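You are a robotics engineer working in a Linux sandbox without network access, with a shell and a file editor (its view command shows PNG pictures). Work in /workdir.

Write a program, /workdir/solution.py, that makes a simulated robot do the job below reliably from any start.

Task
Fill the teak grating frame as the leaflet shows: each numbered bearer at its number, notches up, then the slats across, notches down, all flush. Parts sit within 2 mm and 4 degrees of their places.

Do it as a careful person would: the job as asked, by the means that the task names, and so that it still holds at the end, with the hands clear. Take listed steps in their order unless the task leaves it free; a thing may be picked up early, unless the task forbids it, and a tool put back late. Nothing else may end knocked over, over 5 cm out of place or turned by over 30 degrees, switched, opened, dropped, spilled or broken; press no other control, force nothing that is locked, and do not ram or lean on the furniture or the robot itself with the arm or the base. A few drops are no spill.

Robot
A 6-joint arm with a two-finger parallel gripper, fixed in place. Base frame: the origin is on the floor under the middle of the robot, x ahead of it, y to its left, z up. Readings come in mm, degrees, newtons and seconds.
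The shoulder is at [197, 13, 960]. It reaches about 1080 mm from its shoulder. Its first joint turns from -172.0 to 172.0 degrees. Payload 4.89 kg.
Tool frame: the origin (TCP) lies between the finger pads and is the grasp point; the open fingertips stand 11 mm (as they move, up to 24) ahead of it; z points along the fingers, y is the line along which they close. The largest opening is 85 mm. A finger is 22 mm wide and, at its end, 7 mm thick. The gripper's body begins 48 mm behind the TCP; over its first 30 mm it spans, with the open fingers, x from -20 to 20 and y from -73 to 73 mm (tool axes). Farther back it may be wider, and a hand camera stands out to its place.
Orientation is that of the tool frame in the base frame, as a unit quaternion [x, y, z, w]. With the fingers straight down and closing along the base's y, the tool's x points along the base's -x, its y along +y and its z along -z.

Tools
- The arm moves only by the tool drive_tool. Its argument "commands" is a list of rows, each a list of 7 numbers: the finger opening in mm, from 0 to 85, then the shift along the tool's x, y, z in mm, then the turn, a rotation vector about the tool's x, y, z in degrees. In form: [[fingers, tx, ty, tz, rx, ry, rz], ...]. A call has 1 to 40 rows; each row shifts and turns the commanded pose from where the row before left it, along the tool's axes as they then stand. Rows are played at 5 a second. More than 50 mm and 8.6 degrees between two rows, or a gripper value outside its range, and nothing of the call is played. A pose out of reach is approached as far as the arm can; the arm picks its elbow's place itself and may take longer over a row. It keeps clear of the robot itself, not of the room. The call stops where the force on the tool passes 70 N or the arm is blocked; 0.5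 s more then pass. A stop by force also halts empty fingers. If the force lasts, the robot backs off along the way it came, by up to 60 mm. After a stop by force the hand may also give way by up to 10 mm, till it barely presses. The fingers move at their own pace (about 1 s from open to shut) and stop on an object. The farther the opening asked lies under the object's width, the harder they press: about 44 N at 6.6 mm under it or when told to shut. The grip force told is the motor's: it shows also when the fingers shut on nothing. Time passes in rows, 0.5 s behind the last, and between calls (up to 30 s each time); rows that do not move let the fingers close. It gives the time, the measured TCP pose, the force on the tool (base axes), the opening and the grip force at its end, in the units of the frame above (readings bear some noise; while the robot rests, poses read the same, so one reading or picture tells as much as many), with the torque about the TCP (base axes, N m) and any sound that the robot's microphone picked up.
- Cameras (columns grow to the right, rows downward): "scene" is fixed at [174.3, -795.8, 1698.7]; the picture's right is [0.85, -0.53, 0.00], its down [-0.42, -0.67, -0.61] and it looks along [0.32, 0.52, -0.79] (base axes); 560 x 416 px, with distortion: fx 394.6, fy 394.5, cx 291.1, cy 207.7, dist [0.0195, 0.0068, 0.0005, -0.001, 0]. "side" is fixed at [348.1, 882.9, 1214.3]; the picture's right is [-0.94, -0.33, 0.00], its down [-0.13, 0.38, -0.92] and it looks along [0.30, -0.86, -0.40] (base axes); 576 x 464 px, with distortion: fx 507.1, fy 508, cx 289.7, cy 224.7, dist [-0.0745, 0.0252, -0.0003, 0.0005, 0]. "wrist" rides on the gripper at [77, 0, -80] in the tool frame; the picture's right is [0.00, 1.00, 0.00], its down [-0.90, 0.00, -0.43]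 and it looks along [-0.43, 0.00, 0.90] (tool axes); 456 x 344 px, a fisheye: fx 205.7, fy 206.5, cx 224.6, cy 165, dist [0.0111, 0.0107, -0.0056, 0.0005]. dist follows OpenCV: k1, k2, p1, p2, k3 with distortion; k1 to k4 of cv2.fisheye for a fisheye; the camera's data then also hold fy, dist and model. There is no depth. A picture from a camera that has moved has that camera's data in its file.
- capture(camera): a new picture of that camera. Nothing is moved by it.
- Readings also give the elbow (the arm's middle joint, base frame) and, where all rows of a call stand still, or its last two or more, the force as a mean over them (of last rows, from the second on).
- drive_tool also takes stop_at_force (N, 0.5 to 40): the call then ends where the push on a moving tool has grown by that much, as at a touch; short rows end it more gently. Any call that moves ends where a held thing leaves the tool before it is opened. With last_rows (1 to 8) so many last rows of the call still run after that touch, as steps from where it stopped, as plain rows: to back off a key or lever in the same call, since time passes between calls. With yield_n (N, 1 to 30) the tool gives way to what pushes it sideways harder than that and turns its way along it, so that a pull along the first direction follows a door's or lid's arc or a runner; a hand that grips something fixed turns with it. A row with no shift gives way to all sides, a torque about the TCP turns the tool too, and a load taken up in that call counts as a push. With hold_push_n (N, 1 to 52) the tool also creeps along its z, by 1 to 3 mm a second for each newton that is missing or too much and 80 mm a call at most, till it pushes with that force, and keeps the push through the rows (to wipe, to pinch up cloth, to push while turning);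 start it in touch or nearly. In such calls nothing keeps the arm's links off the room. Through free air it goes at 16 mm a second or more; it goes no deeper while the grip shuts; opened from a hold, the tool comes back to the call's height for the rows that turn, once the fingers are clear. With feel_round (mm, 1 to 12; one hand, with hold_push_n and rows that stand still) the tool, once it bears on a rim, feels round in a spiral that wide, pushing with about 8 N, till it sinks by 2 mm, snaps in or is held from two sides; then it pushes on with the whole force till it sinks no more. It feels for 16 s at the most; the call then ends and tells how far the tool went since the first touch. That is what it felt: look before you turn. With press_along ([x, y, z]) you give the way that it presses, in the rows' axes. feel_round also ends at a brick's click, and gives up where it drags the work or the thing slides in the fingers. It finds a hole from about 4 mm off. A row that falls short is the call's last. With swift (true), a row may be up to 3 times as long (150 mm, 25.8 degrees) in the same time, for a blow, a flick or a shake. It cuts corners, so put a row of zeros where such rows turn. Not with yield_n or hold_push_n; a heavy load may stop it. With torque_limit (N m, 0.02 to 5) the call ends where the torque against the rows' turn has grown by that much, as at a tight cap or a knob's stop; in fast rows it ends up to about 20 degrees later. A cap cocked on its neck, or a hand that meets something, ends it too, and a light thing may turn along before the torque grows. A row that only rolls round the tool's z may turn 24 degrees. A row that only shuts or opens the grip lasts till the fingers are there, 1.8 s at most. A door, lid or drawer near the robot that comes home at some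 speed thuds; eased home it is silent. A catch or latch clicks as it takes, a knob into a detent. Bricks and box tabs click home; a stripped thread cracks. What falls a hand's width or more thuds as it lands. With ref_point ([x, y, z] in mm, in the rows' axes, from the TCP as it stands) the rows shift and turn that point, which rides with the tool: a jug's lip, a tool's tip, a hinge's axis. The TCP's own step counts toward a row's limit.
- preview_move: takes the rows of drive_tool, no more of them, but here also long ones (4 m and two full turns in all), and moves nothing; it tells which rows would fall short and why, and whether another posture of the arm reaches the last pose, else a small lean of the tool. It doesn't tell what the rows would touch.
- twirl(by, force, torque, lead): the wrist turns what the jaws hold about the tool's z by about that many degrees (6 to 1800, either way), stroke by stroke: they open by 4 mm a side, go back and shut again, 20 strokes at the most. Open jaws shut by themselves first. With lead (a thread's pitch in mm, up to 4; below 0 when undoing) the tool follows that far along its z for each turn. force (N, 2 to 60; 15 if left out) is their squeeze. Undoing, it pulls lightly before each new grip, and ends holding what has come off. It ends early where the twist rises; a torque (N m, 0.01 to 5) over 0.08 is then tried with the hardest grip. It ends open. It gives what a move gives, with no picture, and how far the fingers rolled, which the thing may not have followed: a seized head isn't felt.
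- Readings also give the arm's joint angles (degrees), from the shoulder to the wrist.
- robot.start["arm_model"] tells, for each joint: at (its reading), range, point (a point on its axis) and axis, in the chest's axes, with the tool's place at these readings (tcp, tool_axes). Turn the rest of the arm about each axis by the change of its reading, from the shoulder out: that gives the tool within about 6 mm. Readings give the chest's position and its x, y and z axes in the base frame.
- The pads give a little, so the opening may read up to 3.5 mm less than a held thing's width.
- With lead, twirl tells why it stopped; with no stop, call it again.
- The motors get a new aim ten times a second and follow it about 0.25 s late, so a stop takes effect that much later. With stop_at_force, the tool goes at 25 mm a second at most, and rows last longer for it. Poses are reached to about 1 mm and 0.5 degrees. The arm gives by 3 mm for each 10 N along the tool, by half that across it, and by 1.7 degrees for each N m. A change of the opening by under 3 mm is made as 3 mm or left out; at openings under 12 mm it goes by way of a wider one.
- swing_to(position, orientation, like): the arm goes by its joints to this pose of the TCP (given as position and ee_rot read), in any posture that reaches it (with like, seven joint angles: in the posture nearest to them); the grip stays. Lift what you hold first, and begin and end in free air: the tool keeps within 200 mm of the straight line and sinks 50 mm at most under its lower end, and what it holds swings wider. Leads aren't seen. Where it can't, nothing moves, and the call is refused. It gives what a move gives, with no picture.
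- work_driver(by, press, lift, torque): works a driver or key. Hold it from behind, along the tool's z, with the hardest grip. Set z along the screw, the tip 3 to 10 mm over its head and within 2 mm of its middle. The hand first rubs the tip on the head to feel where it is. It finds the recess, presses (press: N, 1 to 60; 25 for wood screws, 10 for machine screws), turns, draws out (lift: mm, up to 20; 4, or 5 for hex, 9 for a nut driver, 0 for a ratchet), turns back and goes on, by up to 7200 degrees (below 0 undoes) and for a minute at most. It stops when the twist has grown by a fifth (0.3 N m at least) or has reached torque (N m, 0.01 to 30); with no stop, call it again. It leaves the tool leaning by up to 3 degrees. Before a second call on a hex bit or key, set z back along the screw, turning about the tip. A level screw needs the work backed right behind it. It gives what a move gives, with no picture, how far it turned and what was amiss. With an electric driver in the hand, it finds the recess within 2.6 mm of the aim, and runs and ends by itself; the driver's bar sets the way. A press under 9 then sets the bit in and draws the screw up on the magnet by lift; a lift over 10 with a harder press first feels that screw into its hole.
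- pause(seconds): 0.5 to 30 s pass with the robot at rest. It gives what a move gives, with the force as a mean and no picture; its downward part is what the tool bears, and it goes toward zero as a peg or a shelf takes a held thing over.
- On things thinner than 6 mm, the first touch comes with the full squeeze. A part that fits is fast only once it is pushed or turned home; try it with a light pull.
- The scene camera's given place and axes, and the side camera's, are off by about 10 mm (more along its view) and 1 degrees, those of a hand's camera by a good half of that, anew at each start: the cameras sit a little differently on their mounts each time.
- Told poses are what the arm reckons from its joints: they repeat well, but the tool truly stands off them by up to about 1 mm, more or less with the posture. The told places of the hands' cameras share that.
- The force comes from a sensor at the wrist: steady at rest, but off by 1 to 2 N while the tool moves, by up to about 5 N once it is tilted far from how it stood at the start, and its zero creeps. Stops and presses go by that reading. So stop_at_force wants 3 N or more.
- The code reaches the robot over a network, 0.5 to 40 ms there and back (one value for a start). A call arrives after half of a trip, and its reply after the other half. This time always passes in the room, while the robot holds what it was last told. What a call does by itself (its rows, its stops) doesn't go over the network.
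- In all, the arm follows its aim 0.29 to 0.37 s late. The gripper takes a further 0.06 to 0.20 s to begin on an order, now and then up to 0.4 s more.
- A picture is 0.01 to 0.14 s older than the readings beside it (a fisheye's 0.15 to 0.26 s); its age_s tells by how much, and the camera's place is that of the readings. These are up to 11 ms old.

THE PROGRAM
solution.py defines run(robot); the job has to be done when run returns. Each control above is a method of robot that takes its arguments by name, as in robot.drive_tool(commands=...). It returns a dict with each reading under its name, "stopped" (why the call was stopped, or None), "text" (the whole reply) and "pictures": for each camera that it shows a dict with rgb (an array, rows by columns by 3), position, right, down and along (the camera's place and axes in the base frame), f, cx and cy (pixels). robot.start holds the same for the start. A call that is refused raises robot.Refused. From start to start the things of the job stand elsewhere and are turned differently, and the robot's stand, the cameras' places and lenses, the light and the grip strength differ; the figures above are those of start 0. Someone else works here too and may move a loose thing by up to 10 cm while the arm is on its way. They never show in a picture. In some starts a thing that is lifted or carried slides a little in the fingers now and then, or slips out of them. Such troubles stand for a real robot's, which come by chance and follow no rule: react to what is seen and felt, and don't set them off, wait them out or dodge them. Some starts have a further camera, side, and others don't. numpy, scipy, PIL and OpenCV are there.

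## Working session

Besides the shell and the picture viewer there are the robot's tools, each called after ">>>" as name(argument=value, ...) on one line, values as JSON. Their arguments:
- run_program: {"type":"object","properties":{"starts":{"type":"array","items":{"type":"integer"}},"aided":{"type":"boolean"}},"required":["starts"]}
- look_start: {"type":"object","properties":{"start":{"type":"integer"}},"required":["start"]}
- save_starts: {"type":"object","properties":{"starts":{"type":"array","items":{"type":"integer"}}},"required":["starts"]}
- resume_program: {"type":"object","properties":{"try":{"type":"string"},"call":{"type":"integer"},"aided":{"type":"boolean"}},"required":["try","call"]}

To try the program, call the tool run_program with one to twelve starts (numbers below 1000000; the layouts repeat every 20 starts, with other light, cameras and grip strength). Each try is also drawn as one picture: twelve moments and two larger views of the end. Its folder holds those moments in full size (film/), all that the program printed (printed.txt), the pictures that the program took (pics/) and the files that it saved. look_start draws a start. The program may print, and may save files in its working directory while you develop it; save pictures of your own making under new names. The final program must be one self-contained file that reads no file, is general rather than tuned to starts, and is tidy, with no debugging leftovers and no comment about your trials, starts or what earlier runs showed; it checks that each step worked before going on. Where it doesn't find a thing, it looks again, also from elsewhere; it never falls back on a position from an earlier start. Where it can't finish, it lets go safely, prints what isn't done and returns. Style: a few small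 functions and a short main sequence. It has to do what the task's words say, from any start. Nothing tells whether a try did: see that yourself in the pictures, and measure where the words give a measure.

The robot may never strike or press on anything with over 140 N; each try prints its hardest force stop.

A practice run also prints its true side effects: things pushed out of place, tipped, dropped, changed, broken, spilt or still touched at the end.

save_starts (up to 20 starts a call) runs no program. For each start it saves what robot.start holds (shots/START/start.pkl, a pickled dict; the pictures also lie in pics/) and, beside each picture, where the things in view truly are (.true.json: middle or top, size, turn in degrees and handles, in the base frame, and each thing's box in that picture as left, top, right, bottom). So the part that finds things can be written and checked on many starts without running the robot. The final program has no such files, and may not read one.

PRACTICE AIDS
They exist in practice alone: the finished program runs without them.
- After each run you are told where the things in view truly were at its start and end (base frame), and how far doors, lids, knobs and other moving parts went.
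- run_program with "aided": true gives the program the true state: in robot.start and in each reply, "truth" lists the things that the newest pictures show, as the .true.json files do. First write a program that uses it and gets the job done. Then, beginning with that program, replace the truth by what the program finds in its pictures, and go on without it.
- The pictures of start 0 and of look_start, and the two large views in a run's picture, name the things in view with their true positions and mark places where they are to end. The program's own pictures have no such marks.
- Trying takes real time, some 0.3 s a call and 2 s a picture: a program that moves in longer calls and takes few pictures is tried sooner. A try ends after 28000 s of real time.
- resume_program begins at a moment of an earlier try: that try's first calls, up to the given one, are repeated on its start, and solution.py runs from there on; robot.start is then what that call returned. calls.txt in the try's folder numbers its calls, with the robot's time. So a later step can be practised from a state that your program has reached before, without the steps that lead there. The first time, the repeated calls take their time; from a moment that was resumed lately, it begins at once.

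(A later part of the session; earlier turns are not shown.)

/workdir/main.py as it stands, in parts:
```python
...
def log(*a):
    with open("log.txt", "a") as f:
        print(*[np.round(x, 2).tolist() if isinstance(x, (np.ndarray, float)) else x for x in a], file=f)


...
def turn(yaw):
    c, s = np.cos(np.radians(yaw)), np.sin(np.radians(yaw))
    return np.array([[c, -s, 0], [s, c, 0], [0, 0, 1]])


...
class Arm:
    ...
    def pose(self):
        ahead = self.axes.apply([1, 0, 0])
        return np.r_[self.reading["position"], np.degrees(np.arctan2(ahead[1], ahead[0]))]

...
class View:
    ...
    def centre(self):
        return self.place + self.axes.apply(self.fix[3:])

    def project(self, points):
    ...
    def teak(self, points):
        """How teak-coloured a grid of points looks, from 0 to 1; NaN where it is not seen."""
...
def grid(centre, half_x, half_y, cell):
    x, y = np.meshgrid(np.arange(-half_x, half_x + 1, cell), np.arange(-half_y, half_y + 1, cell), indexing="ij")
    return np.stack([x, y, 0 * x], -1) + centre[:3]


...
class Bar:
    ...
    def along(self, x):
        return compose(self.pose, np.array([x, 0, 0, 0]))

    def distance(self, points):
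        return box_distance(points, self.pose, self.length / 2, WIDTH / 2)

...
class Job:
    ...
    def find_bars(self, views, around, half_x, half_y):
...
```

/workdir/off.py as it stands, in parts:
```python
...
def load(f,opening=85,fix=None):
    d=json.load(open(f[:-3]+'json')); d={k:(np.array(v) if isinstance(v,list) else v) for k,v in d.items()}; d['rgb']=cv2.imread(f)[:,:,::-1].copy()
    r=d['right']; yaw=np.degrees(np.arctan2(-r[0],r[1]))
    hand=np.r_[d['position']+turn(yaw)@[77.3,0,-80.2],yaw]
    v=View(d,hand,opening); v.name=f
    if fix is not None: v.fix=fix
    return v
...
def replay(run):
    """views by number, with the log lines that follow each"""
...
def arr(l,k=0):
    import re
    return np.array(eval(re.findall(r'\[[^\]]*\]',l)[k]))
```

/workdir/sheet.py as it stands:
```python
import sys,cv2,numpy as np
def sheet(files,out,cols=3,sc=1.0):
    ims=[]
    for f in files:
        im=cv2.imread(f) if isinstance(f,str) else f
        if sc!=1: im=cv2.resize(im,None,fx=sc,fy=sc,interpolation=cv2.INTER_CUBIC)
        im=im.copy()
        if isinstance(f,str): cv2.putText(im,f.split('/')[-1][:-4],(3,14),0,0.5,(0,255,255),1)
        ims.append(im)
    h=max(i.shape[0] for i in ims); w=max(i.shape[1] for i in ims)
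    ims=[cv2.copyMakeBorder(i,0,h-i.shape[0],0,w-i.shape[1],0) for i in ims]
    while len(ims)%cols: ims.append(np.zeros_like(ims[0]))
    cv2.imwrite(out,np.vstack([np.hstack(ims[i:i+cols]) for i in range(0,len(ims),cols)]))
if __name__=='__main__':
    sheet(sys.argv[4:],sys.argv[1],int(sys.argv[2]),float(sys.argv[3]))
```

```bash
cd /workdir; cat mk.py ed.py drop.py st.py off.py tips.py; cat solution.py | tail -80
```

```text
import sys
s=open('main.py').read()
if len(sys.argv)>1:
    s+=open('drop.py').read()+f'SEED={sys.argv[1]}\nLEANS={sys.argv[2]}\n'
open('solution.py','w').write(s)
s=open('main.py').read()
def sub(a,b,count=1):
    global s
    assert s.count(a)>=1,a
    s=s.replace(a,b,count)
def between(a,b,new):
    global s
    i=s.index(a); j=s.index(b,i) if b else len(s)
    s=s[:i]+new+s[j:]
def save(): open('main.py','w').write(s)


# ---- practice only: stage fallen bars
_insert, _dropped, _rng = Job.insert, set(), []


def _drop(self, seat):
    if id(seat) in _dropped:
        return _insert(self, seat)
    _dropped.add(id(seat))
    if not _rng:
        _rng.append(np.random.default_rng(int(abs(self.robot.start["pictures"]["wrist"]["f"]) * 1000) + SEED))
    rng, arm = _rng[0], self.arm
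    target, z = compose(seat.pose, inverse(self.held.pose)), arm.pose[2]
    a, b = np.r_[self.frame[0], arm.pose[1], z, arm.pose[3]], np.r_[target[:2], z, target[3]]
    t, lean = min(1, rng.uniform(0, 1.15)), rng.choice(LEANS)
    at = a + t * (b - a)
    log("   DROP", t, float(lean), at)
    if lean:
        arm.move(a, at + [0, 0, 15 if abs(lean) < 60 else 45, 0], step=CARRY)
        arm.move(arm.pose, lean=lean)
        arm.fingers(30)
        arm.shift([0, 0, 40], 10)
    else:
        way = (b - a) / np.linalg.norm((b - a)[:2])
        arm.move(a, at - 30 * way * (t < 1), step=CARRY)
        arm.opening = 30
        if t < 1:
            arm.move(at + 30 * way, step=CARRY)
        arm.fingers(30)
    raise Slipped


Job.insert = _drop
import sys,glob,re,numpy as np
for f in sorted(sum([glob.glob(f'runs/{a}*/log.txt') for a in sys.argv[1:]],[])):
    out=[];hands=[];cal=''
    for l in open(f):
        if l.startswith(('bearer','slat')): out.append(' '+l[0]+l.split()[1]+':')
        elif l.startswith('   insert'):
            m=re.search(r'\] (-?[\d.]+) \[',l); z=float(m.group(1)); out.append(f'{z:.0f},')
        elif l.startswith('   in\n'): out.append('in')
        elif l.startswith('RETRY'): out.append('|f' if 'True' in l else '|r')
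        elif 'BLOCKED' in l: out.append('BLK')
        elif 'set down' in l: out.append('DOWN' if l.split()[-1]=='0' else 'TIP')
        elif 'LOST' in l: out.append('LOST')
        elif 'STOP' in l: out.append('STOP')
        elif 'DROP' in l: out.append('DROP')
        elif l.startswith('   grab'): out.append('g%.0f'%float(l.split()[1]))
        elif l.startswith('   press'):
            t=l.split()[1]
            if t=='None' or abs(float(t))>0.6: out.append(f'(top {t})')
        elif l.startswith('   hand'):
            d=eval(re.findall(r'\[[^\]]*\]',l)[1]); hands.append(d)
            if abs(d[2])>1.5 or abs(d[0])>1.5: out.append('{x%.1f z%.1f}'%(d[0],d[2]))
        elif l.startswith('calib'): cal=l[6:l.index(']')+1]
    h=np.array(hands) if hands else np.zeros((1,4))
    print(f.split('/')[1],''.join(out),'| hand',h.mean(0).round(2),h.std(0).round(2))
import glob,json,importlib,sys
import numpy as np, cv2
from main import *
from sheet import sheet
np.set_printoptions(suppress=True,precision=2,linewidth=200)
def load(f,opening=85,fix=None):
    d=json.load(open(f[:-3]+'json')); d={k:(np.array(v) if isinstance(v,list) else v) for k,v in d.items()}; d['rgb']=cv2.imread(f)[:,:,::-1].copy()
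    r=d['right']; yaw=np.degrees(np.arctan2(-r[0],r[1]))
    hand=np.r_[d['position']+turn(yaw)@[77.3,0,-80.2],yaw]
    v=View(d,hand,opening); v.name=f
    if fix is not None: v.fix=fix
    return v
def pics(run): return sorted(glob.glob(f'runs/{run}*/pics/*wrist.png'))
def draw(v,edges,sup=None,sc=2):
    im=cv2.resize(v.lens['rgb'][:,:,::-1],None,fx=sc,fy=sc,interpolation=cv2.INTER_CUBIC)
    for i,q in enumerate(v.project(edges[:,:3])):
        c=(255,255,0) if sup is None else (255,0,0) if np.isnan(sup[i]) else (0,255,0) if sup[i] else (0,0,255)
        if abs(q).max()<2000: cv2.circle(im,tuple(np.round(((q+.5)*sc-.5)*16).astype(int)),20,c,-1,cv2.LINE_AA,4)
    return im
def replay(run):
    """views by number, with the log lines that follow each"""
    P=sorted(glob.glob(f'runs/{run}/pics/*wrist.png'),key=lambda p:int(p.split('/')[-1].split('_')[0]))
    L=open(f'runs/{run}/log.txt').read().split('\n')
    c=[l for l in L if l.startswith('calib')][-1]; n=np.array(eval(c[6:c.index(']')+1]))
    V={};part=None;v=None
    for l in L:
        if l.startswith(('bearer','slat')): part=l
        if l.startswith('view'):
            k=int(l.split()[1]); v=load(P[k],float(l.split()[-1]),n[4:]); v.hand=np.array(eval(l[l.index('['):l.index(']')+1])); v.lines=[]; v.part=part; V[k]=v
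        elif v is not None: v.lines.append(l)
    return n,V
def inhand(v):
    import copy
    w=copy.copy(v); R=Rotation.from_matrix(turn(v.hand[3])); w.place=R.inv().apply(v.place-v.hand[:3]); w.axes=R.inv()*v.axes; w.hand=np.zeros(4); return w
def arr(l,k=0):
    import re
    return np.array(eval(re.findall(r'\[[^\]]*\]',l)[k]))
import sys,glob,re,numpy as np
for f in sorted(sum([glob.glob(f'runs/{a}*/log.txt') for a in sys.argv[1:]],[])):
    out='';last=None
    for l in open(f):
        if l.startswith(('bearer','slat')): part=l[0]+l.split()[1]; new=True
        if l.startswith('   ripple'):
            r=np.array(eval(l[l.index('['):l.index(']')+1])); side='True' in l
            st=('L' if r[-2:].sum()>r[:2].sum() else 'R')+'(%.0f/%.0f)'%(r[-2:].mean(),r[:2].mean()) if side else ('N' if np.median(r)>5 else 'P')+'(%.0f)'%np.median(r)
            if new: out+='\n  '+part+': '; new=False
            out+=st+' '
        if l.startswith('   grab') and not new: out+='g'+l.split()[1]+' '
        if l.startswith('   spot') and not new: out+='room'+l.split()[1]+' '
        if l.startswith('   laid') and not new: out+='z%.1f '%eval(l[l.index('['):l.index(']')+1])[2]
    print(f,'\n'.join(x for x in out.split('\n') if 'room' in x))
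        arm = self.arm
        if arm.opening == 0 and arm.reading["width"] > 5:
            with suppress(Slipped):
                arm.lower(arm.pose[2] - 120)
            arm.release()
        arm.rise(arm.pose[2] + 120)


def handy(bar, x):
    """Whether a bar whose middle lies so far ahead of the TCP can be seen and seated well."""
    return abs(x) < 60 if bar.notched else 5 < x < 70


def run(robot):
    job, seats = Job(robot), {}
    try:
        job.calibrate(job.find_frame())
        for i, length in enumerate(BEARER_LENGTHS):
            seats[f"bearer {i + 1}"] = Bar(job.over_frame(PITCH * (i - 2.5), 0, 0, 90), length)
        for i in range(7):
            seats[f"slat {i + 1}"] = Bar(job.over_frame(0, PITCH * (3 - i), 0), SLAT_LENGTH)
        job.empty = list(seats.values())
        job.survey()
        for name, seat in seats.items():
            log(name, job.arm.reading["time_s"])
            if seat in job.empty:
                job.fill(seat)
        view = job.look_from(job.over_frame(30, 0, 200))
        job.filled = [seat for seat in job.filled if seat.shows_in(view)]
    except (Trouble, robot.Refused) as trouble:
        print("Stopped:", trouble)
        job.clear_hand()
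    missing = [name for name, seat in seats.items() if seat not in job.filled]
    if missing or not seats:
        print("Not in the frame:", ", ".join(missing) or "all parts")


def run(robot):
    global LEAN
    job = Job.__new__(Job)
    arm = Arm.__new__(Arm); arm.robot, arm.reading, arm.opening = robot, robot.start, 0.0
    arm.base = np.array([60., 0, 960])
    job.robot, job.arm, job.mounts, job.misses = robot, arm, [], 0
    n = np.array(CAL); job.frame, job.fix = n[:4], n[4:]
    job.loose, job.empty, job.filled = [], [], []
    arm.release()
    out = {}
    modes = [(40, 7, 3.3, 0), (40, 7, 3.3, 3), (35, 8.5, 3.3, 0), (40, 7, 3.3, 6)]
    last, k = None, 0
    for it in range(64):
        view = job.look_from(np.r_[job.frame[0], arm.pose[1], job.frame[2] + 140, 0])
        pts = grid(np.r_[job.frame[0], arm.pose[1], job.frame[2] - 10], 120, 70, 1)
        t = np.nan_to_num(np.minimum(2.5 * view.teak(pts), 1)) - 0.3
        ys = [pts[0, np.argmax(np.convolve(h.sum(0), np.ones(17), "same")), 1] for h in (t[10:120], t[120:-10])]
        bar = Bar(np.r_[job.frame[0], np.mean(ys), 0, np.degrees((ys[1] - ys[0]) / 110)], SLAT_LENGTH)
        top = arm.touch(np.r_[bar.pose[:2], job.bench + 30, bar.pose[3]], job.bench + 8)
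        bar.pose[2] = top
        side = top < job.bench + 16.5
        tip = bar.roll_in(view, side)
        if last: out.setdefault(last, []).append(int(not side))
        if side:
            last = modes[k % 4]; k += 1
        else:
            last, tip = None, (1 if it % 4 < 2 else -1)
        lean, depth, gap, speed = last or (45, 7, 3.3, 3)
        if not job.grab(bar, depth): print("no grab"); continue
        arm.move(np.r_[job.frame[0], job.frame[1] + 400, job.bench + 55, 0], lean=lean * tip)
        arm.lower(job.bench + TIP, force=10)
        aside = np.array([0, tip, 0.])
        if speed:
            row = np.r_[(arm.axes * FLIP).inv().apply(aside * speed), 0, 0, 0].tolist()
            w = arm.reading["width"] + gap
            arm.reading = robot.drive_tool(commands=[[0] + row] * 2 + [[w] + row] * (6 if speed < 4 else 4))
            arm.opening = w
        else:
            arm.fingers(arm.reading["width"] + gap)
            arm.shift(13 * aside, 2)
        arm.shift(25 * aside + [0, 0, 35], 5)
    print(out)
CAL=[652.19, -49.86, 767.0, -0.02, 0.55, 0.32, -0.33, 2.03, -1.32, 4.6]
```

```bash
cd /workdir; ls runs; cat > t4.py <<'EOF'
from off import *
import main,sys,types
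main.log=lambda *a:None
rows=[]
for run in sorted(glob.glob('runs/0*')):
    run=run.split('/')[1]
    if int(run[:3])<int(sys.argv[1]) or int(run[:3])>20: continue
    try: n,V=replay(run)
    except Exception as e: print(run,'skip',e); continue
    job=Job.__new__(Job); job.frame=n[:4]; job.fix=n[4:]
    out=[]
    for k,v in V.items():
        ins=[l for l in v.lines if l.startswith('   inspect')]
        if not ins: continue
        g=arr(ins[0])
        bars=job.find_bars([v],g,270,270)
        for b in bars:
            pts=grid(np.zeros(3),b.length/2-5,5,2)@turn(b.pose[3]).T+b.pose[:3]
            t=v.teak(pts)
            out.append((np.nanmean(t),k,b.length,b.pose[1]))
    out.sort()
    print(run,len(out),[tuple(np.round(o,2)) for o in out[:3]],'median %.2f'%np.median([o[0] for o in out]) if out else '',flush=True)
EOF
time python3 t4.py 10 2>&1 | sed 's/np.float64//g'
```

```text
002_start7
003_start0
004_start0
005_start0
006_start0
007_start0
008_start0
008_start11
008_start14
008_start4
008_start6
008_start7
009_start7
010_start7
011_start1
011_start2
011_start3
011_start5
011_start8
011_start9
012_start8
013_start9
014_start1
014_start14
014_start3
014_start5
014_start8
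014_start9
015_start10
015_start12
015_start13
015_start14
015_start15
015_start16
015_start17
015_start18
016_start10
016_start12
016_start17
017_start10
017_start12
018_start13
018_start18
019_start18
020_start13
020_start18
021_start13
022_start13
023_start13
010_start7 0 [] 
011_start1 0 [] 
011_start2 0 [] 
011_start3 0 [] 
011_start5 0 [] 
011_start8 0 [] 
011_start9 0 [] 
012_start8 skip [Errno 2] No such file or directory: 'runs/012_start8/log.txt'
013_start9 skip [Errno 2] No such file or directory: 'runs/013_start9/log.txt'
014_start1 0 [] 
014_start14 0 [] 
014_start3 0 [] 
014_start5 0 [] 
014_start8 0 [] 
014_start9 0 [] 
015_start10 51 [((0.37), (68.0), (193.16), (-573.5)), ((0.5), (21.0), (232.55), (238.61)), ((0.5), (76.0), (162.04), (-770.21))] median 0.71
015_start12 59 [((0.54), (17.0), (131.83), (455.62)), ((0.54), (21.0), (199.71), (219.31)), ((0.61), (25.0), (186.94), (319.71))] median 0.71
015_start13 43 [((0.55), (25.0), (239.06), (359.16)), ((0.58), (17.0), (179.49), (420.12)), ((0.62), (25.0), (248.73), (317.36))] median 0.75
015_start14 86 [((0.25), (102.0), (191.09), (768.66)), ((0.27), (28.0), (178.68), (322.26)), ((0.3), (62.0), (195.79), (-765.11))] median 0.74
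015_start15 49 [((0.45), (68.0), (147.22), (-716.78)), ((0.53), (28.0), (249.07), (283.03)), ((0.56), (25.0), (179.87), (413.65))] median 0.70
015_start16 58 [((0.35), (52.0), (121.67), (-143.36)), ((0.37), (72.0), (124.52), (-653.07)), ((0.54), (52.0), (196.01), (-452.41))] median 0.69
015_start17 51 [((0.45), (54.0), (197.05), (-465.51)), ((0.53), (21.0), (231.95), (235.22)), ((0.55), (35.0), (202.08), (372.12))] median 0.71
015_start18 47 [((0.57), (33.0), (193.97), (479.71)), ((0.58), (25.0), (162.74), (419.02)), ((0.64), (17.0), (149.59), (534.83))] median 0.74
016_start10 5 [((0.81), (17.0), (231.08), (422.2)), ((0.86), (17.0), (175.48), (235.44)), ((0.9), (17.0), (287.66), (368.96))] median 0.90
016_start12 6 [((0.59), (17.0), (134.35), (455.05)), ((0.74), (17.0), (205.49), (373.71)), ((0.79), (17.0), (297.67), (185.47))] median 0.80
016_start17 5 [((0.69), (17.0), (189.89), (413.45)), ((0.78), (17.0), (160.28), (371.83)), ((0.78), (17.0), (278.36), (234.89))] median 0.78
017_start10 50 [((0.47), (49.0), (216.76), (-573.72)), ((0.54), (28.0), (266.28), (423.32)), ((0.6), (40.0), (213.37), (-478.75))] median 0.73
017_start12 52 [((0.55), (20.0), (201.46), (218.94)), ((0.56), (17.0), (133.88), (455.03)), ((0.61), (29.0), (206.85), (375.49))] median 0.73
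018_start13 47 [((0.0), (31.0), (212.06), (187.47)), ((0.36), (28.0), (254.12), (310.14)), ((0.46), (50.0), (184.31), (360.35))] median 0.83
018_start18 53 [((0.56), (22.0), (200.76), (265.91)), ((0.57), (44.0), (163.73), (418.34)), ((0.59), (73.0), (194.34), (479.33))] median 0.81
019_start18 skip [Errno 2] No such file or directory: 'runs/019_start18/log.txt'
020_start13 95 [((0.2), (36.0), (204.77), (346.36)), ((0.22), (36.0), (244.43), (385.25)), ((0.33), (36.0), (125.64), (511.67))] median 0.77
020_start18 101 [((0.35), (60.0), (141.23), (-733.6)), ((0.53), (60.0), (194.14), (-270.48)), ((0.56), (60.0), (240.87), (-310.23))] median 0.73
real	0m31.757s
user	0m30.070s
sys	0m1.490s
```

```bash
cd /workdir; cat > t5.py <<'EOF'
from off import *
import main,sys,types
main.log=lambda *a:None
ims=[]
for run,k in [('015_start14',102),('015_start14',28),('015_start14',62),('015_start16',52),('015_start10',68),('020_start18',60),('020_start13',36),('018_start13',28),('017_start10',49)]:
    n,V=replay(run); v=V[k]
    job=Job.__new__(Job); job.frame=n[:4]; job.fix=n[4:]
    g=arr([l for l in v.lines if l.startswith('   inspect')][0])
    im=cv2.resize(v.lens['rgb'][:,:,::-1],None,fx=1.3,fy=1.3,interpolation=cv2.INTER_CUBIC)
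    for b in job.find_bars([v],g,270,270):
        pts=grid(np.zeros(3),b.length/2-5,5,2)@turn(b.pose[3]).T+b.pose[:3]
        t=np.nanmean(v.teak(pts))
        q=v.project(np.array([b.along(x*b.length)[:3] for x in np.linspace(-.5,.5,12)]))*1.3
        cv2.polylines(im,[q.astype(np.int32)],False,(0,255,0) if t>.5 else (0,0,255),1)
        cv2.putText(im,'%.2f'%t,tuple(q[8].astype(int)),0,.4,(255,0,0),1)
    cv2.putText(im,f'{run} {k}',(5,15),0,.5,(0,255,255),1)
    ims.append(im)
cv2.imwrite('v/ph.png',np.vstack([np.hstack(ims[i:i+3]) for i in (0,3,6)]))
EOF
python3 t5.py
```

```text
(no output)
```

View /workdir/v/ph.png

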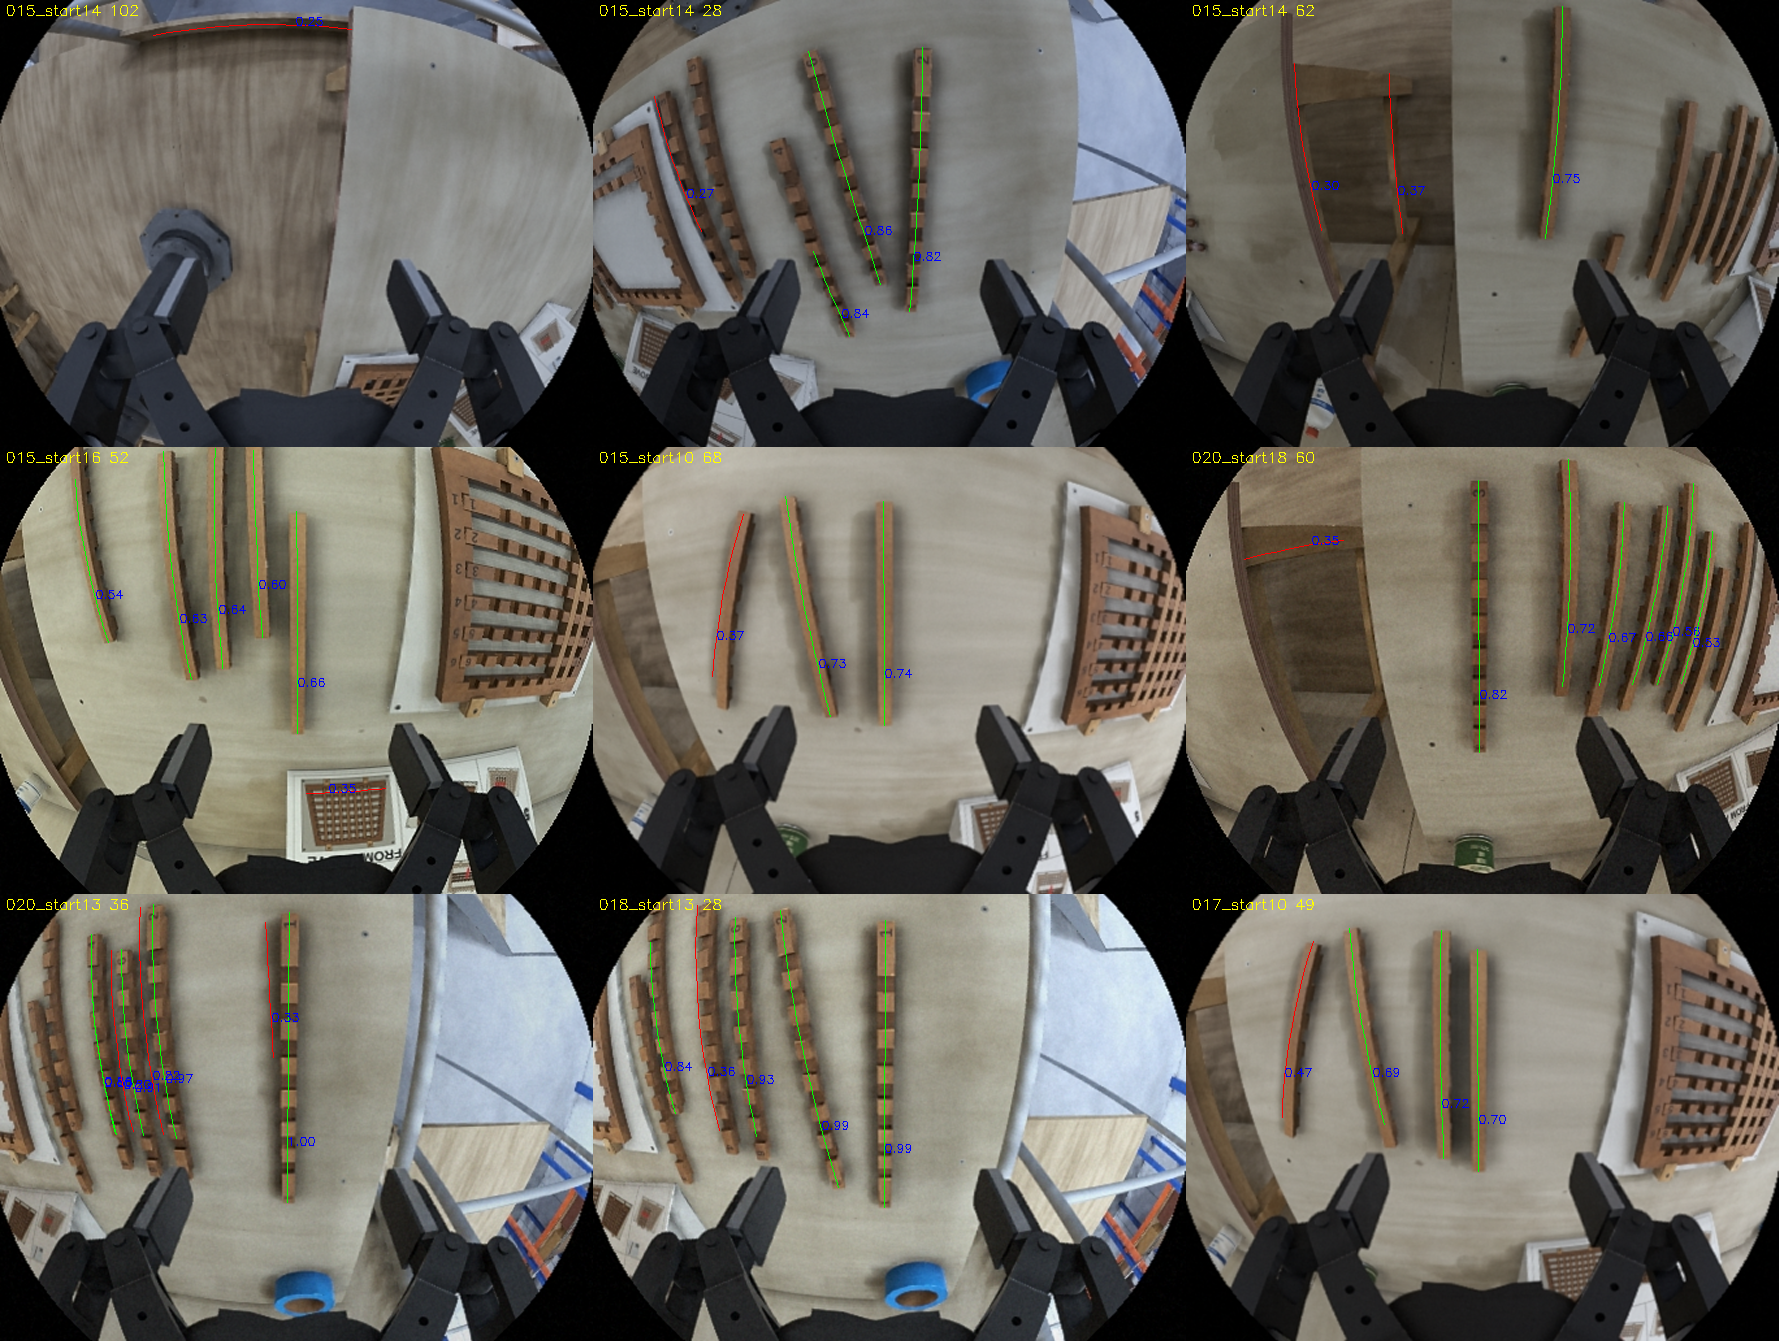

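```bash
cd /workdir; cat > t4.py <<'EOF'
from off import *
import main,sys,types,warnings
warnings.simplefilter('ignore')
main.log=lambda *a:None
def ratio(b,v):
    pts=grid(np.zeros(3),b.length/2-5,25,2)@turn(b.pose[3]).T+b.pose[:3]
    lines=np.nan_to_num(v.teak(pts)).mean(axis=0)
    return lines[10:16].mean()/lines.max(), np.nanmean(v.teak(pts)[:,10:16])
for run in sorted(glob.glob('runs/0*')):
    run=run.split('/')[1]
    if int(run[:3])<int(sys.argv[1]) or int(run[:3])>20: continue
    try: n,V=replay(run)
    except Exception as e: continue
    job=Job.__new__(Job); job.frame=n[:4]; job.fix=n[4:]
    out=[];sur=[]
    for k,v in V.items():
        ins=[l for l in v.lines if l.startswith('   inspect')]
        if any(l.startswith('loose') for l in v.lines) and not sur:
            vs=[V[j] for j in range(k-5,k+1)]
            for b in job.find_bars(vs,job.frame,480,800):
                near=min(vs,key=lambda view:abs(view.centre()[1]-b.pose[1]))
                sur.append((*ratio(b,near),b.length))
        if not ins: continue
        g=arr(ins[0])
        for b in job.find_bars([v],g,270,270):
            out.append((*ratio(b,v),k,Bar(g,250).distance(b.pose[:3])))
    out.sort(); sur.sort()
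    print(run,len(sur),np.round(sur[:2],2).tolist(),'|',np.round([o for o in out if o[3]<110][:3],2).tolist(),flush=True)
EOF
time python3 t4.py 8 2>&1
```

```text
009_start7 0 [] | []
010_start7 0 [] | []
011_start1 0 [] | []
011_start2 0 [] | []
011_start3 0 [] | []
011_start5 0 [] | []
011_start8 0 [] | []
011_start9 0 [] | []
014_start1 0 [] | []
014_start14 0 [] | []
014_start3 0 [] | []
014_start5 0 [] | []
014_start8 0 [] | []
014_start9 0 [] | []
015_start10 16 [[0.83, 0.44, 248.14], [0.9, 0.71, 240.94]] | [[0.91, 0.82, 17.0, 81.26], [0.93, 0.87, 17.0, 89.84], [0.93, 0.81, 38.0, 72.04]]
015_start12 14 [[0.89, 0.4, 246.16], [0.9, 0.8, 268.64]] | [[0.82, 0.71, 17.0, 95.15], [0.85, 0.64, 61.0, -7.32], [0.86, 0.64, 65.0, -7.28]]
015_start13 17 [[0.23, 0.54, 177.36], [0.28, 0.29, 239.04]] | [[0.69, 0.62, 25.0, 106.52], [0.8, 0.69, 17.0, 76.61], [0.93, 0.64, 41.0, 67.98]]
015_start14 15 [[0.86, 0.87, 298.37], [0.91, 0.73, 243.02]] | [[0.82, 0.63, 64.0, 95.5], [0.89, 0.74, 24.0, 84.33], [0.89, 0.65, 52.0, 96.12]]
015_start15 17 [[0.5, 0.3, 165.72], [0.89, 0.78, 306.75]] | [[0.78, 0.73, 17.0, 83.22], [0.88, 0.69, 21.0, 107.88], [0.9, 0.68, 28.0, 84.31]]
015_start16 18 [[0.81, 0.59, 240.29], [0.84, 0.37, 249.95]] | [[0.78, 0.69, 25.0, 108.14], [0.89, 0.78, 17.0, 83.77], [0.91, 0.74, 17.0, 68.33]]
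015_start17 14 [[0.49, 0.38, 242.95], [0.9, 0.44, 241.7]] | [[0.86, 0.7, 62.0, 104.87], [0.88, 0.78, 17.0, 85.01], [0.91, 0.63, 54.0, 98.32]]
015_start18 15 [[0.74, 0.65, 151.17], [0.8, 0.39, 172.24]] | [[0.81, 0.7, 17.0, 89.38], [0.9, 0.75, 17.0, 101.94], [0.91, 0.74, 29.0, 86.32]]
016_start10 16 [[0.82, 0.45, 235.43], [0.84, 0.45, 244.51]] | [[0.91, 0.86, 17.0, 90.57], [0.94, 0.81, 17.0, 80.78], [0.96, 0.9, 17.0, 28.24]]
016_start12 14 [[0.85, 0.41, 248.9], [0.9, 0.73, 242.18]] | [[0.87, 0.74, 17.0, 93.85], [0.9, 0.79, 17.0, 78.61], [0.95, 0.83, 17.0, 30.53]]
016_start17 13 [[0.5, 0.41, 240.52], [0.91, 0.73, 241.17]] | [[0.88, 0.78, 17.0, 84.87], [0.95, 0.78, 17.0, 36.7], [0.96, 0.85, 17.0, 36.17]]
017_start10 16 [[0.8, 0.53, 125.32], [0.84, 0.44, 249.73]] | [[0.91, 0.81, 22.0, 82.14], [0.92, 0.86, 17.0, 90.49], [0.93, 0.72, 25.0, 74.07]]
017_start12 16 [[0.83, 0.22, 205.19], [0.85, 0.41, 254.33]] | [[0.88, 0.73, 17.0, 94.7], [0.9, 0.79, 17.0, 78.27], [0.9, 0.76, 26.0, 73.83]]
018_start13 15 [[0.41, 0.55, 170.7], [0.92, 0.69, 242.38]] | [[0.68, 0.63, 42.0, 106.79], [0.86, 0.75, 17.0, 75.63], [0.87, 0.81, 31.0, 96.18]]
018_start18 14 [[0.87, 0.45, 249.18], [0.92, 0.72, 241.63]] | [[0.81, 0.71, 22.0, 86.2], [0.85, 0.75, 17.0, 87.97], [0.9, 0.75, 17.0, 102.02]]
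020_start13 19 [[0.17, 0.13, 233.67], [0.75, 0.61, 169.08]] | [[0.33, 0.33, 36.0, 9.56], [0.36, 0.36, 30.0, 4.13], [0.84, 0.73, 17.0, 76.48]]
020_start18 14 [[0.8, 0.4, 153.22], [0.91, 0.71, 242.26]] | [[0.8, 0.7, 26.0, 107.01], [0.81, 0.7, 80.0, 91.1], [0.82, 0.73, 17.0, 88.55]]
real	0m54.583s
user	0m54.919s
sys	0m0.781s
```

```bash
cd /workdir; ls shots/0 shots/0/pics; python3 - <<'EOF'
import json,glob,numpy as np
d=json.load(open(sorted(glob.glob('shots/0/pics/*scene*.true.json'))[0]))
print(str(d)[:1500])
EOF
grep -h "^loose" runs/017_start10/log.txt runs/017_start12/log.txt runs/015_start16/log.txt | awk '{print}' | head -60; grep -h calib runs/017_start10/log.txt | tail -1
```

```text
shots/0:
pics
start.pkl

shots/0/pics:
000_scene.json
000_scene.png
000_scene.true.json
000_side.json
000_side.png
000_side.true.json
000_wrist.json
000_wrist.png
000_wrist.true.json
{'time_s': 0.0, 'things': [{'name': 'grating bearer', 'centre': [647.0, 232.0, 749.0], 'size': [320.0, 15.0, 18.0], 'yaw': -1.0, 'tilt': 0, 'foot_top_z': [740.0, 758.0], 'box': [208, 97, 289, 131]}, {'name': 'grating bearer', 'centre': [704.0, 382.0, 749.0], 'size': [309.0, 15.0, 18.0], 'yaw': 174.0, 'tilt': 0, 'foot_top_z': [740.0, 758.0], 'box': [205, 73, 282, 99]}, {'name': 'grating bearer', 'centre': [585.0, 130.0, 749.0], 'size': [299.0, 15.0, 18.0], 'yaw': -6.0, 'tilt': 0, 'foot_top_z': [740.0, 758.0], 'box': [205, 121, 288, 151]}, {'name': 'grating bearer', 'centre': [629.0, 273.0, 749.0], 'size': [289.0, 15.0, 18.0], 'yaw': 0.0, 'tilt': 0, 'foot_top_z': [740.0, 758.0], 'box': [202, 93, 275, 124]}, {'name': 'grating bearer', 'centre': [611.0, 189.0, 749.0], 'size': [279.0, 15.0, 18.0], 'yaw': 1.0, 'tilt': 0, 'foot_top_z': [740.0, 758.0], 'box': [209, 107, 281, 140]}, {'name': 'grating bearer', 'centre':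 [591.0, 323.0, 749.0], 'size': [268.0, 15.0, 18.0], 'yaw': 1.0, 'tilt': 0, 'foot_top_z': [740.0, 758.0], 'box': [190, 89, 257, 119]}, {'name': 'grating slat', 'centre': [519.0, -338.0, 749.0], 'size': [242.0, 15.0, 18.0], 'yaw': 1.0, 'tilt': 0, 'foot_top_z': [740.0, 758.0], 'box': [266, 222, 341, 268]}, {'name': 'grating slat', 'centre': [608.0, -380.0, 749.0], 'size': [242.0, 15.0, 18.0], 'yaw': 0.0, 'tilt': 0, 'foot_top_z': [740.0, 758.0], 'box': [302, 221, 375, 264]}, {'name': 'grating slat', 'centre': [600.0, -420.0, 749.0], 'size': [242.0, 15.0, 18.0], 'yaw': 0.0, 
loose [592.27, 422.56, 757.9, -0.61] 266.98
loose [659.11, 333.19, 757.9, -0.61] 318.21
loose [648.05, 368.75, 757.9, -1.53] 289.51
loose [670.02, -707.82, 757.9, 0.4] 247.1
loose [669.53, -717.78, 757.9, -0.03] 249.71
loose [646.43, -477.07, 757.9, 6.21] 241.38
loose [646.98, -575.3, 757.9, -19.52] 241.8
loose [657.51, -400.49, 757.9, -0.11] 241.57
loose [657.26, -319.9, 757.9, -0.28] 242.72
loose [687.77, 239.77, 757.9, 4.39] 297.6
loose [691.61, 288.11, 757.9, -1.0] 277.91
loose [675.67, -363.07, 757.9, 1.7] 241.84
loose [697.37, -237.62, 757.9, -3.51] 243.19
loose [722.42, -285.65, 757.9, 0.67] 240.84
loose [769.13, 486.88, 757.9, -8.96] 306.27
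loose [1055.04, -52.51, 757.9, 18.24] 125.32
loose [601.39, 271.2, 758.3, -1.35] 318.98
loose [565.53, -282.46, 758.3, -7.59] 242.4
loose [598.69, 185.37, 758.3, 7.0] 298.74
loose [593.38, 316.37, 758.3, -4.4] 287.42
loose [593.2, 375.75, 758.3, 0.27] 268.03
loose [603.27, 233.08, 758.3, -0.37] 278.49
loose [596.99, -598.11, 758.3, -11.23] 241.66
loose [599.65, -373.56, 758.3, -1.62] 243.11
loose [625.28, -763.69, 758.3, -0.13] 254.55
loose [609.46, -450.77, 758.3, -0.1] 243.47
loose [608.04, -408.82, 758.3, -0.97] 241.46
loose [611.25, -338.5, 758.3, -0.3] 241.59
loose [683.64, 478.91, 758.3, 14.86] 308.63
loose [661.98, -499.98, 758.3, 8.32] 242.08
loose [978.76, 696.96, 758.3, 29.88] 205.19
loose [643.68, -258.46, 758.2, 1.56] 242.38
loose [645.5, -455.36, 758.2, 6.39] 240.91
loose [685.3, 339.3, 758.2, -0.68] 297.55
loose [700.25, 460.39, 758.2, 4.51] 288.02
loose [677.89, -296.93, 758.2, -1.32] 241.48
loose [679.09, -172.8, 758.2, 7.18] 241.8
loose [700.4, 381.6, 758.2, 0.01] 278.95
loose [723.12, 415.3, 758.2, -0.51] 318.33
loose [692.03, -342.26, 758.2, 2.06] 241.17
loose [694.98, -113.87, 758.2, 0.23] 240.27
loose [722.82, -619.95, 758.2, -0.2] 265.97
loose [716.52, -610.41, 758.2, 0.1] 249.83
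loose [718.08, 508.16, 758.2, -0.36] 268.78
loose [766.06, -220.11, 758.2, 0.18] 240.74
loose [800.05, 572.45, 758.2, -6.69] 308.21
loose [1070.76, 42.45, 758.2, 22.75] 138.49
loose [1062.67, 20.99, 758.2, 24.89] 134.94
loose [1060.73, -5.15, 758.2, 23.62] 132.38
calib [652.36, 0.34, 766.9, -0.02, -0.49, 0.4, -0.11, -0.92, 1.96, -1.17] [1.0, 0.99, 0.98, 1.0, 1.0, 0.99, 0.94, 0.95, 0.95]
```

```bash
cd /workdir; python3 - <<'EOF'
import json,glob,numpy as np
for s in range(20):
    T={}
    for f in glob.glob(f'shots/{s}/pics/*.true.json'):
        for t in json.load(open(f))['things']: T[(t['name'],tuple(t['centre']))]=t
    fr=[t for t in T.values() if 'frame' in t['name']]
    bars=np.array([t['centre'] for t in T.values() if 'bearer' in t['name'] or 'slat' in t['name']])
    if not fr: print(s,'no frame',{t['name'] for t in T.values()}); continue
    c=np.array(fr[0]['centre']); d=bars-c
    print(s,c,fr[0]['yaw'],len(bars),d.min(0)[:2],d.max(0)[:2], [(t['name'],(np.array(t['centre'])-c).round().tolist(),t['size']) for t in T.values() if 'bench' in t['name'] or 'table' in t['name']])
EOF
```

```text
0 no frame {'grating bearer', 'grating slat'}
1 no frame {'grating bearer', 'grating slat'}
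2 no frame {'grating bearer', 'grating slat'}
3 no frame {'grating bearer', 'grating slat'}
4 no frame {'grating bearer', 'grating slat'}
5 no frame {'grating bearer', 'grating slat'}
6 no frame {'grating bearer', 'grating slat'}
7 no frame {'grating bearer', 'grating slat'}
8 no frame {'grating bearer', 'grating slat'}
9 no frame {'grating bearer', 'grating slat'}
10 no frame {'grating bearer', 'grating slat'}
11 no frame {'grating bearer', 'grating slat'}
12 no frame {'grating bearer', 'grating slat'}
13 no frame {'grating bearer', 'grating slat'}
14 no frame {'grating bearer', 'grating slat'}
15 no frame {'grating bearer', 'grating slat'}
16 no frame {'grating bearer', 'grating slat'}
17 no frame {'grating bearer', 'grating slat', 'leaflet'}
18 no frame {'grating bearer', 'grating slat'}
19 no frame {'grating bearer', 'grating slat'}
```

```bash
cd /workdir; python3 - <<'EOF'
import glob,numpy as np,re
seen={}
for f in sorted(glob.glob('runs/0*/log.txt')):
    L=open(f).read().split('\n')
    c=[l for l in L if l.startswith('calib')]
    if not c: continue
    n=np.array(eval(c[-1][6:c[-1].index(']')+1]))
    B=[]
    for l in L:
        if l.startswith('loose'):
            try: B.append(np.r_[eval(l[l.index('['):l.index(']')+1])[:2]-n[:2],float(l.split()[-1])])
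            except Exception: pass
        if l.startswith('bearer'): break
    if B: seen[f.split('/')[1].split('_')[1]]=(n[:2],np.array(B))
for k,(n,B) in seen.items():
    B=B[B[:,2]>230]
    print(k,n.round(),'y',np.sort(B[:,1]).round()[[0,1,2,-2,-1]],'x',B[:,0].min().round(),B[:,0].max().round())
EOF
```

```text
start7 [753.  49.] y [-706. -548. -463.  412.  477.] x -27.0 61.0
start1 [752. -99.] y [-521. -438. -401.  426.  494.] x -67.0 138.0
start2 [702. 100.] y [-718. -539. -459.  419.  463.] x -41.0 82.0
start3 [653.  50.] y [-512. -430. -396.  431.  481.] x -53.0 47.0
start5 [652. -50.] y [-707. -569. -440.  409.  466.] x -33.0 169.0
start8 [651. -50.] y [-712. -561. -441.  411.  487.] x -41.0 46.0
start9 [ 652. -100.] y [-603. -477. -406.  419.  507.] x -62.0 102.0
start14 [752. 100.] y [-719. -597. -504.  428.  494.] x -54.0 185.0
start10 [652.   0.] y [-718. -708. -576.  422.  487.] x -60.0 117.0
start12 [603. -50.] y [-714. -548. -450.  426.  529.] x -38.0 80.0
start13 [652. -50.] y [-539. -465. -401.  408.  477.] x -48.0 84.0
start15 [601.   0.] y [-570. -469. -394.  410.  485.] x -12.0 51.0
start16 [702.  99.] y [-719. -710. -555.  409.  473.] x -58.0 98.0
start17 [652. -50.] y [-573. -433. -400.  421.  461.] x -49.0 34.0
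start18 [702.  50.] y [-500. -448. -399.  431.  500.] x -50.0 74.0
```

```bash
cd /workdir; python3 - <<'EOF'
import json,glob,numpy as np
for s in range(20):
    T={}
    for f in glob.glob(f'shots/{s}/pics/*.true.json'):
        for t in json.load(open(f))['things']: T[(t['name'],tuple(t['centre']))]=t
    print(s,[(int(t['size'][0]),int(t['yaw'])) for t in sorted(T.values(),key=lambda t:-t['size'][0]) if 'bearer' in t['name']])
from off import *
ims=[]
for run in ['017_start10','017_start12','020_start13','020_start18']:
    p=sorted(glob.glob(f'runs/{run}/pics/*wrist.png'),key=lambda p:int(p.split('/')[-1].split('_')[0]))[-1]
    im=cv2.imread(p)[30:270,70:390]
    ims.append(cv2.resize(im,None,fx=2.8,fy=2.8,interpolation=cv2.INTER_CUBIC))
cv2.imwrite('v/ends.png',np.vstack([np.hstack(ims[:2]),np.hstack(ims[2:])]))
EOF
```

```text
0 [(320, -1), (309, 174), (299, -6), (289, 0), (279, 1), (268, 1)]
1 [(320, 4), (309, -2), (299, 1), (289, -1), (279, -3), (268, -9)]
2 [(320, 0), (309, 0), (299, -7), (289, -1), (279, -1), (268, -1)]
3 [(320, -1), (309, 7), (299, 0), (289, -2), (279, 6), (268, 0)]
4 [(320, 0), (309, 162), (299, 2), (289, 3), (279, 0), (268, -4)]
5 [(320, -2), (309, 173), (299, -5), (289, 0), (279, -4), (268, -178)]
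6 [(320, 1), (309, -179), (299, -4), (289, -179), (279, -1), (268, -1)]
7 [(320, 1), (309, 10), (299, 4), (289, 0), (279, 0), (268, 0)]
8 [(320, -4), (309, 16), (299, 0), (289, 0), (279, 4), (268, 0)]
9 [(320, -2), (309, 162), (299, 5), (289, 2), (279, 0), (268, 4)]
10 [(320, -1), (309, -9), (299, 4), (289, -1), (279, -1), (268, -1)]
11 [(320, -179), (309, 15), (299, 0), (289, 0), (279, 1), (268, 6)]
12 [(320, -1), (309, -165), (299, 7), (289, -4), (279, 0), (268, 0)]
13 [(320, 0), (309, 7), (299, 0), (289, -2), (279, -1), (268, -2)]
14 [(320, -1), (309, -10), (299, -3), (289, 1), (279, -5), (268, 4)]
15 [(320, 2), (309, -175), (299, 1), (289, 0), (279, 0), (268, -3)]
16 [(320, 0), (309, 173), (299, -1), (289, 5), (279, 0), (268, 0)]
17 [(320, -1), (309, -2), (299, 1), (289, -4), (279, -1), (268, -1)]
18 [(320, 0), (309, 10), (299, 4), (289, 0), (279, 0), (268, 1)]
19 [(320, -1), (309, -4), (299, 5), (289, 1), (279, 1), (268, 3)]
```

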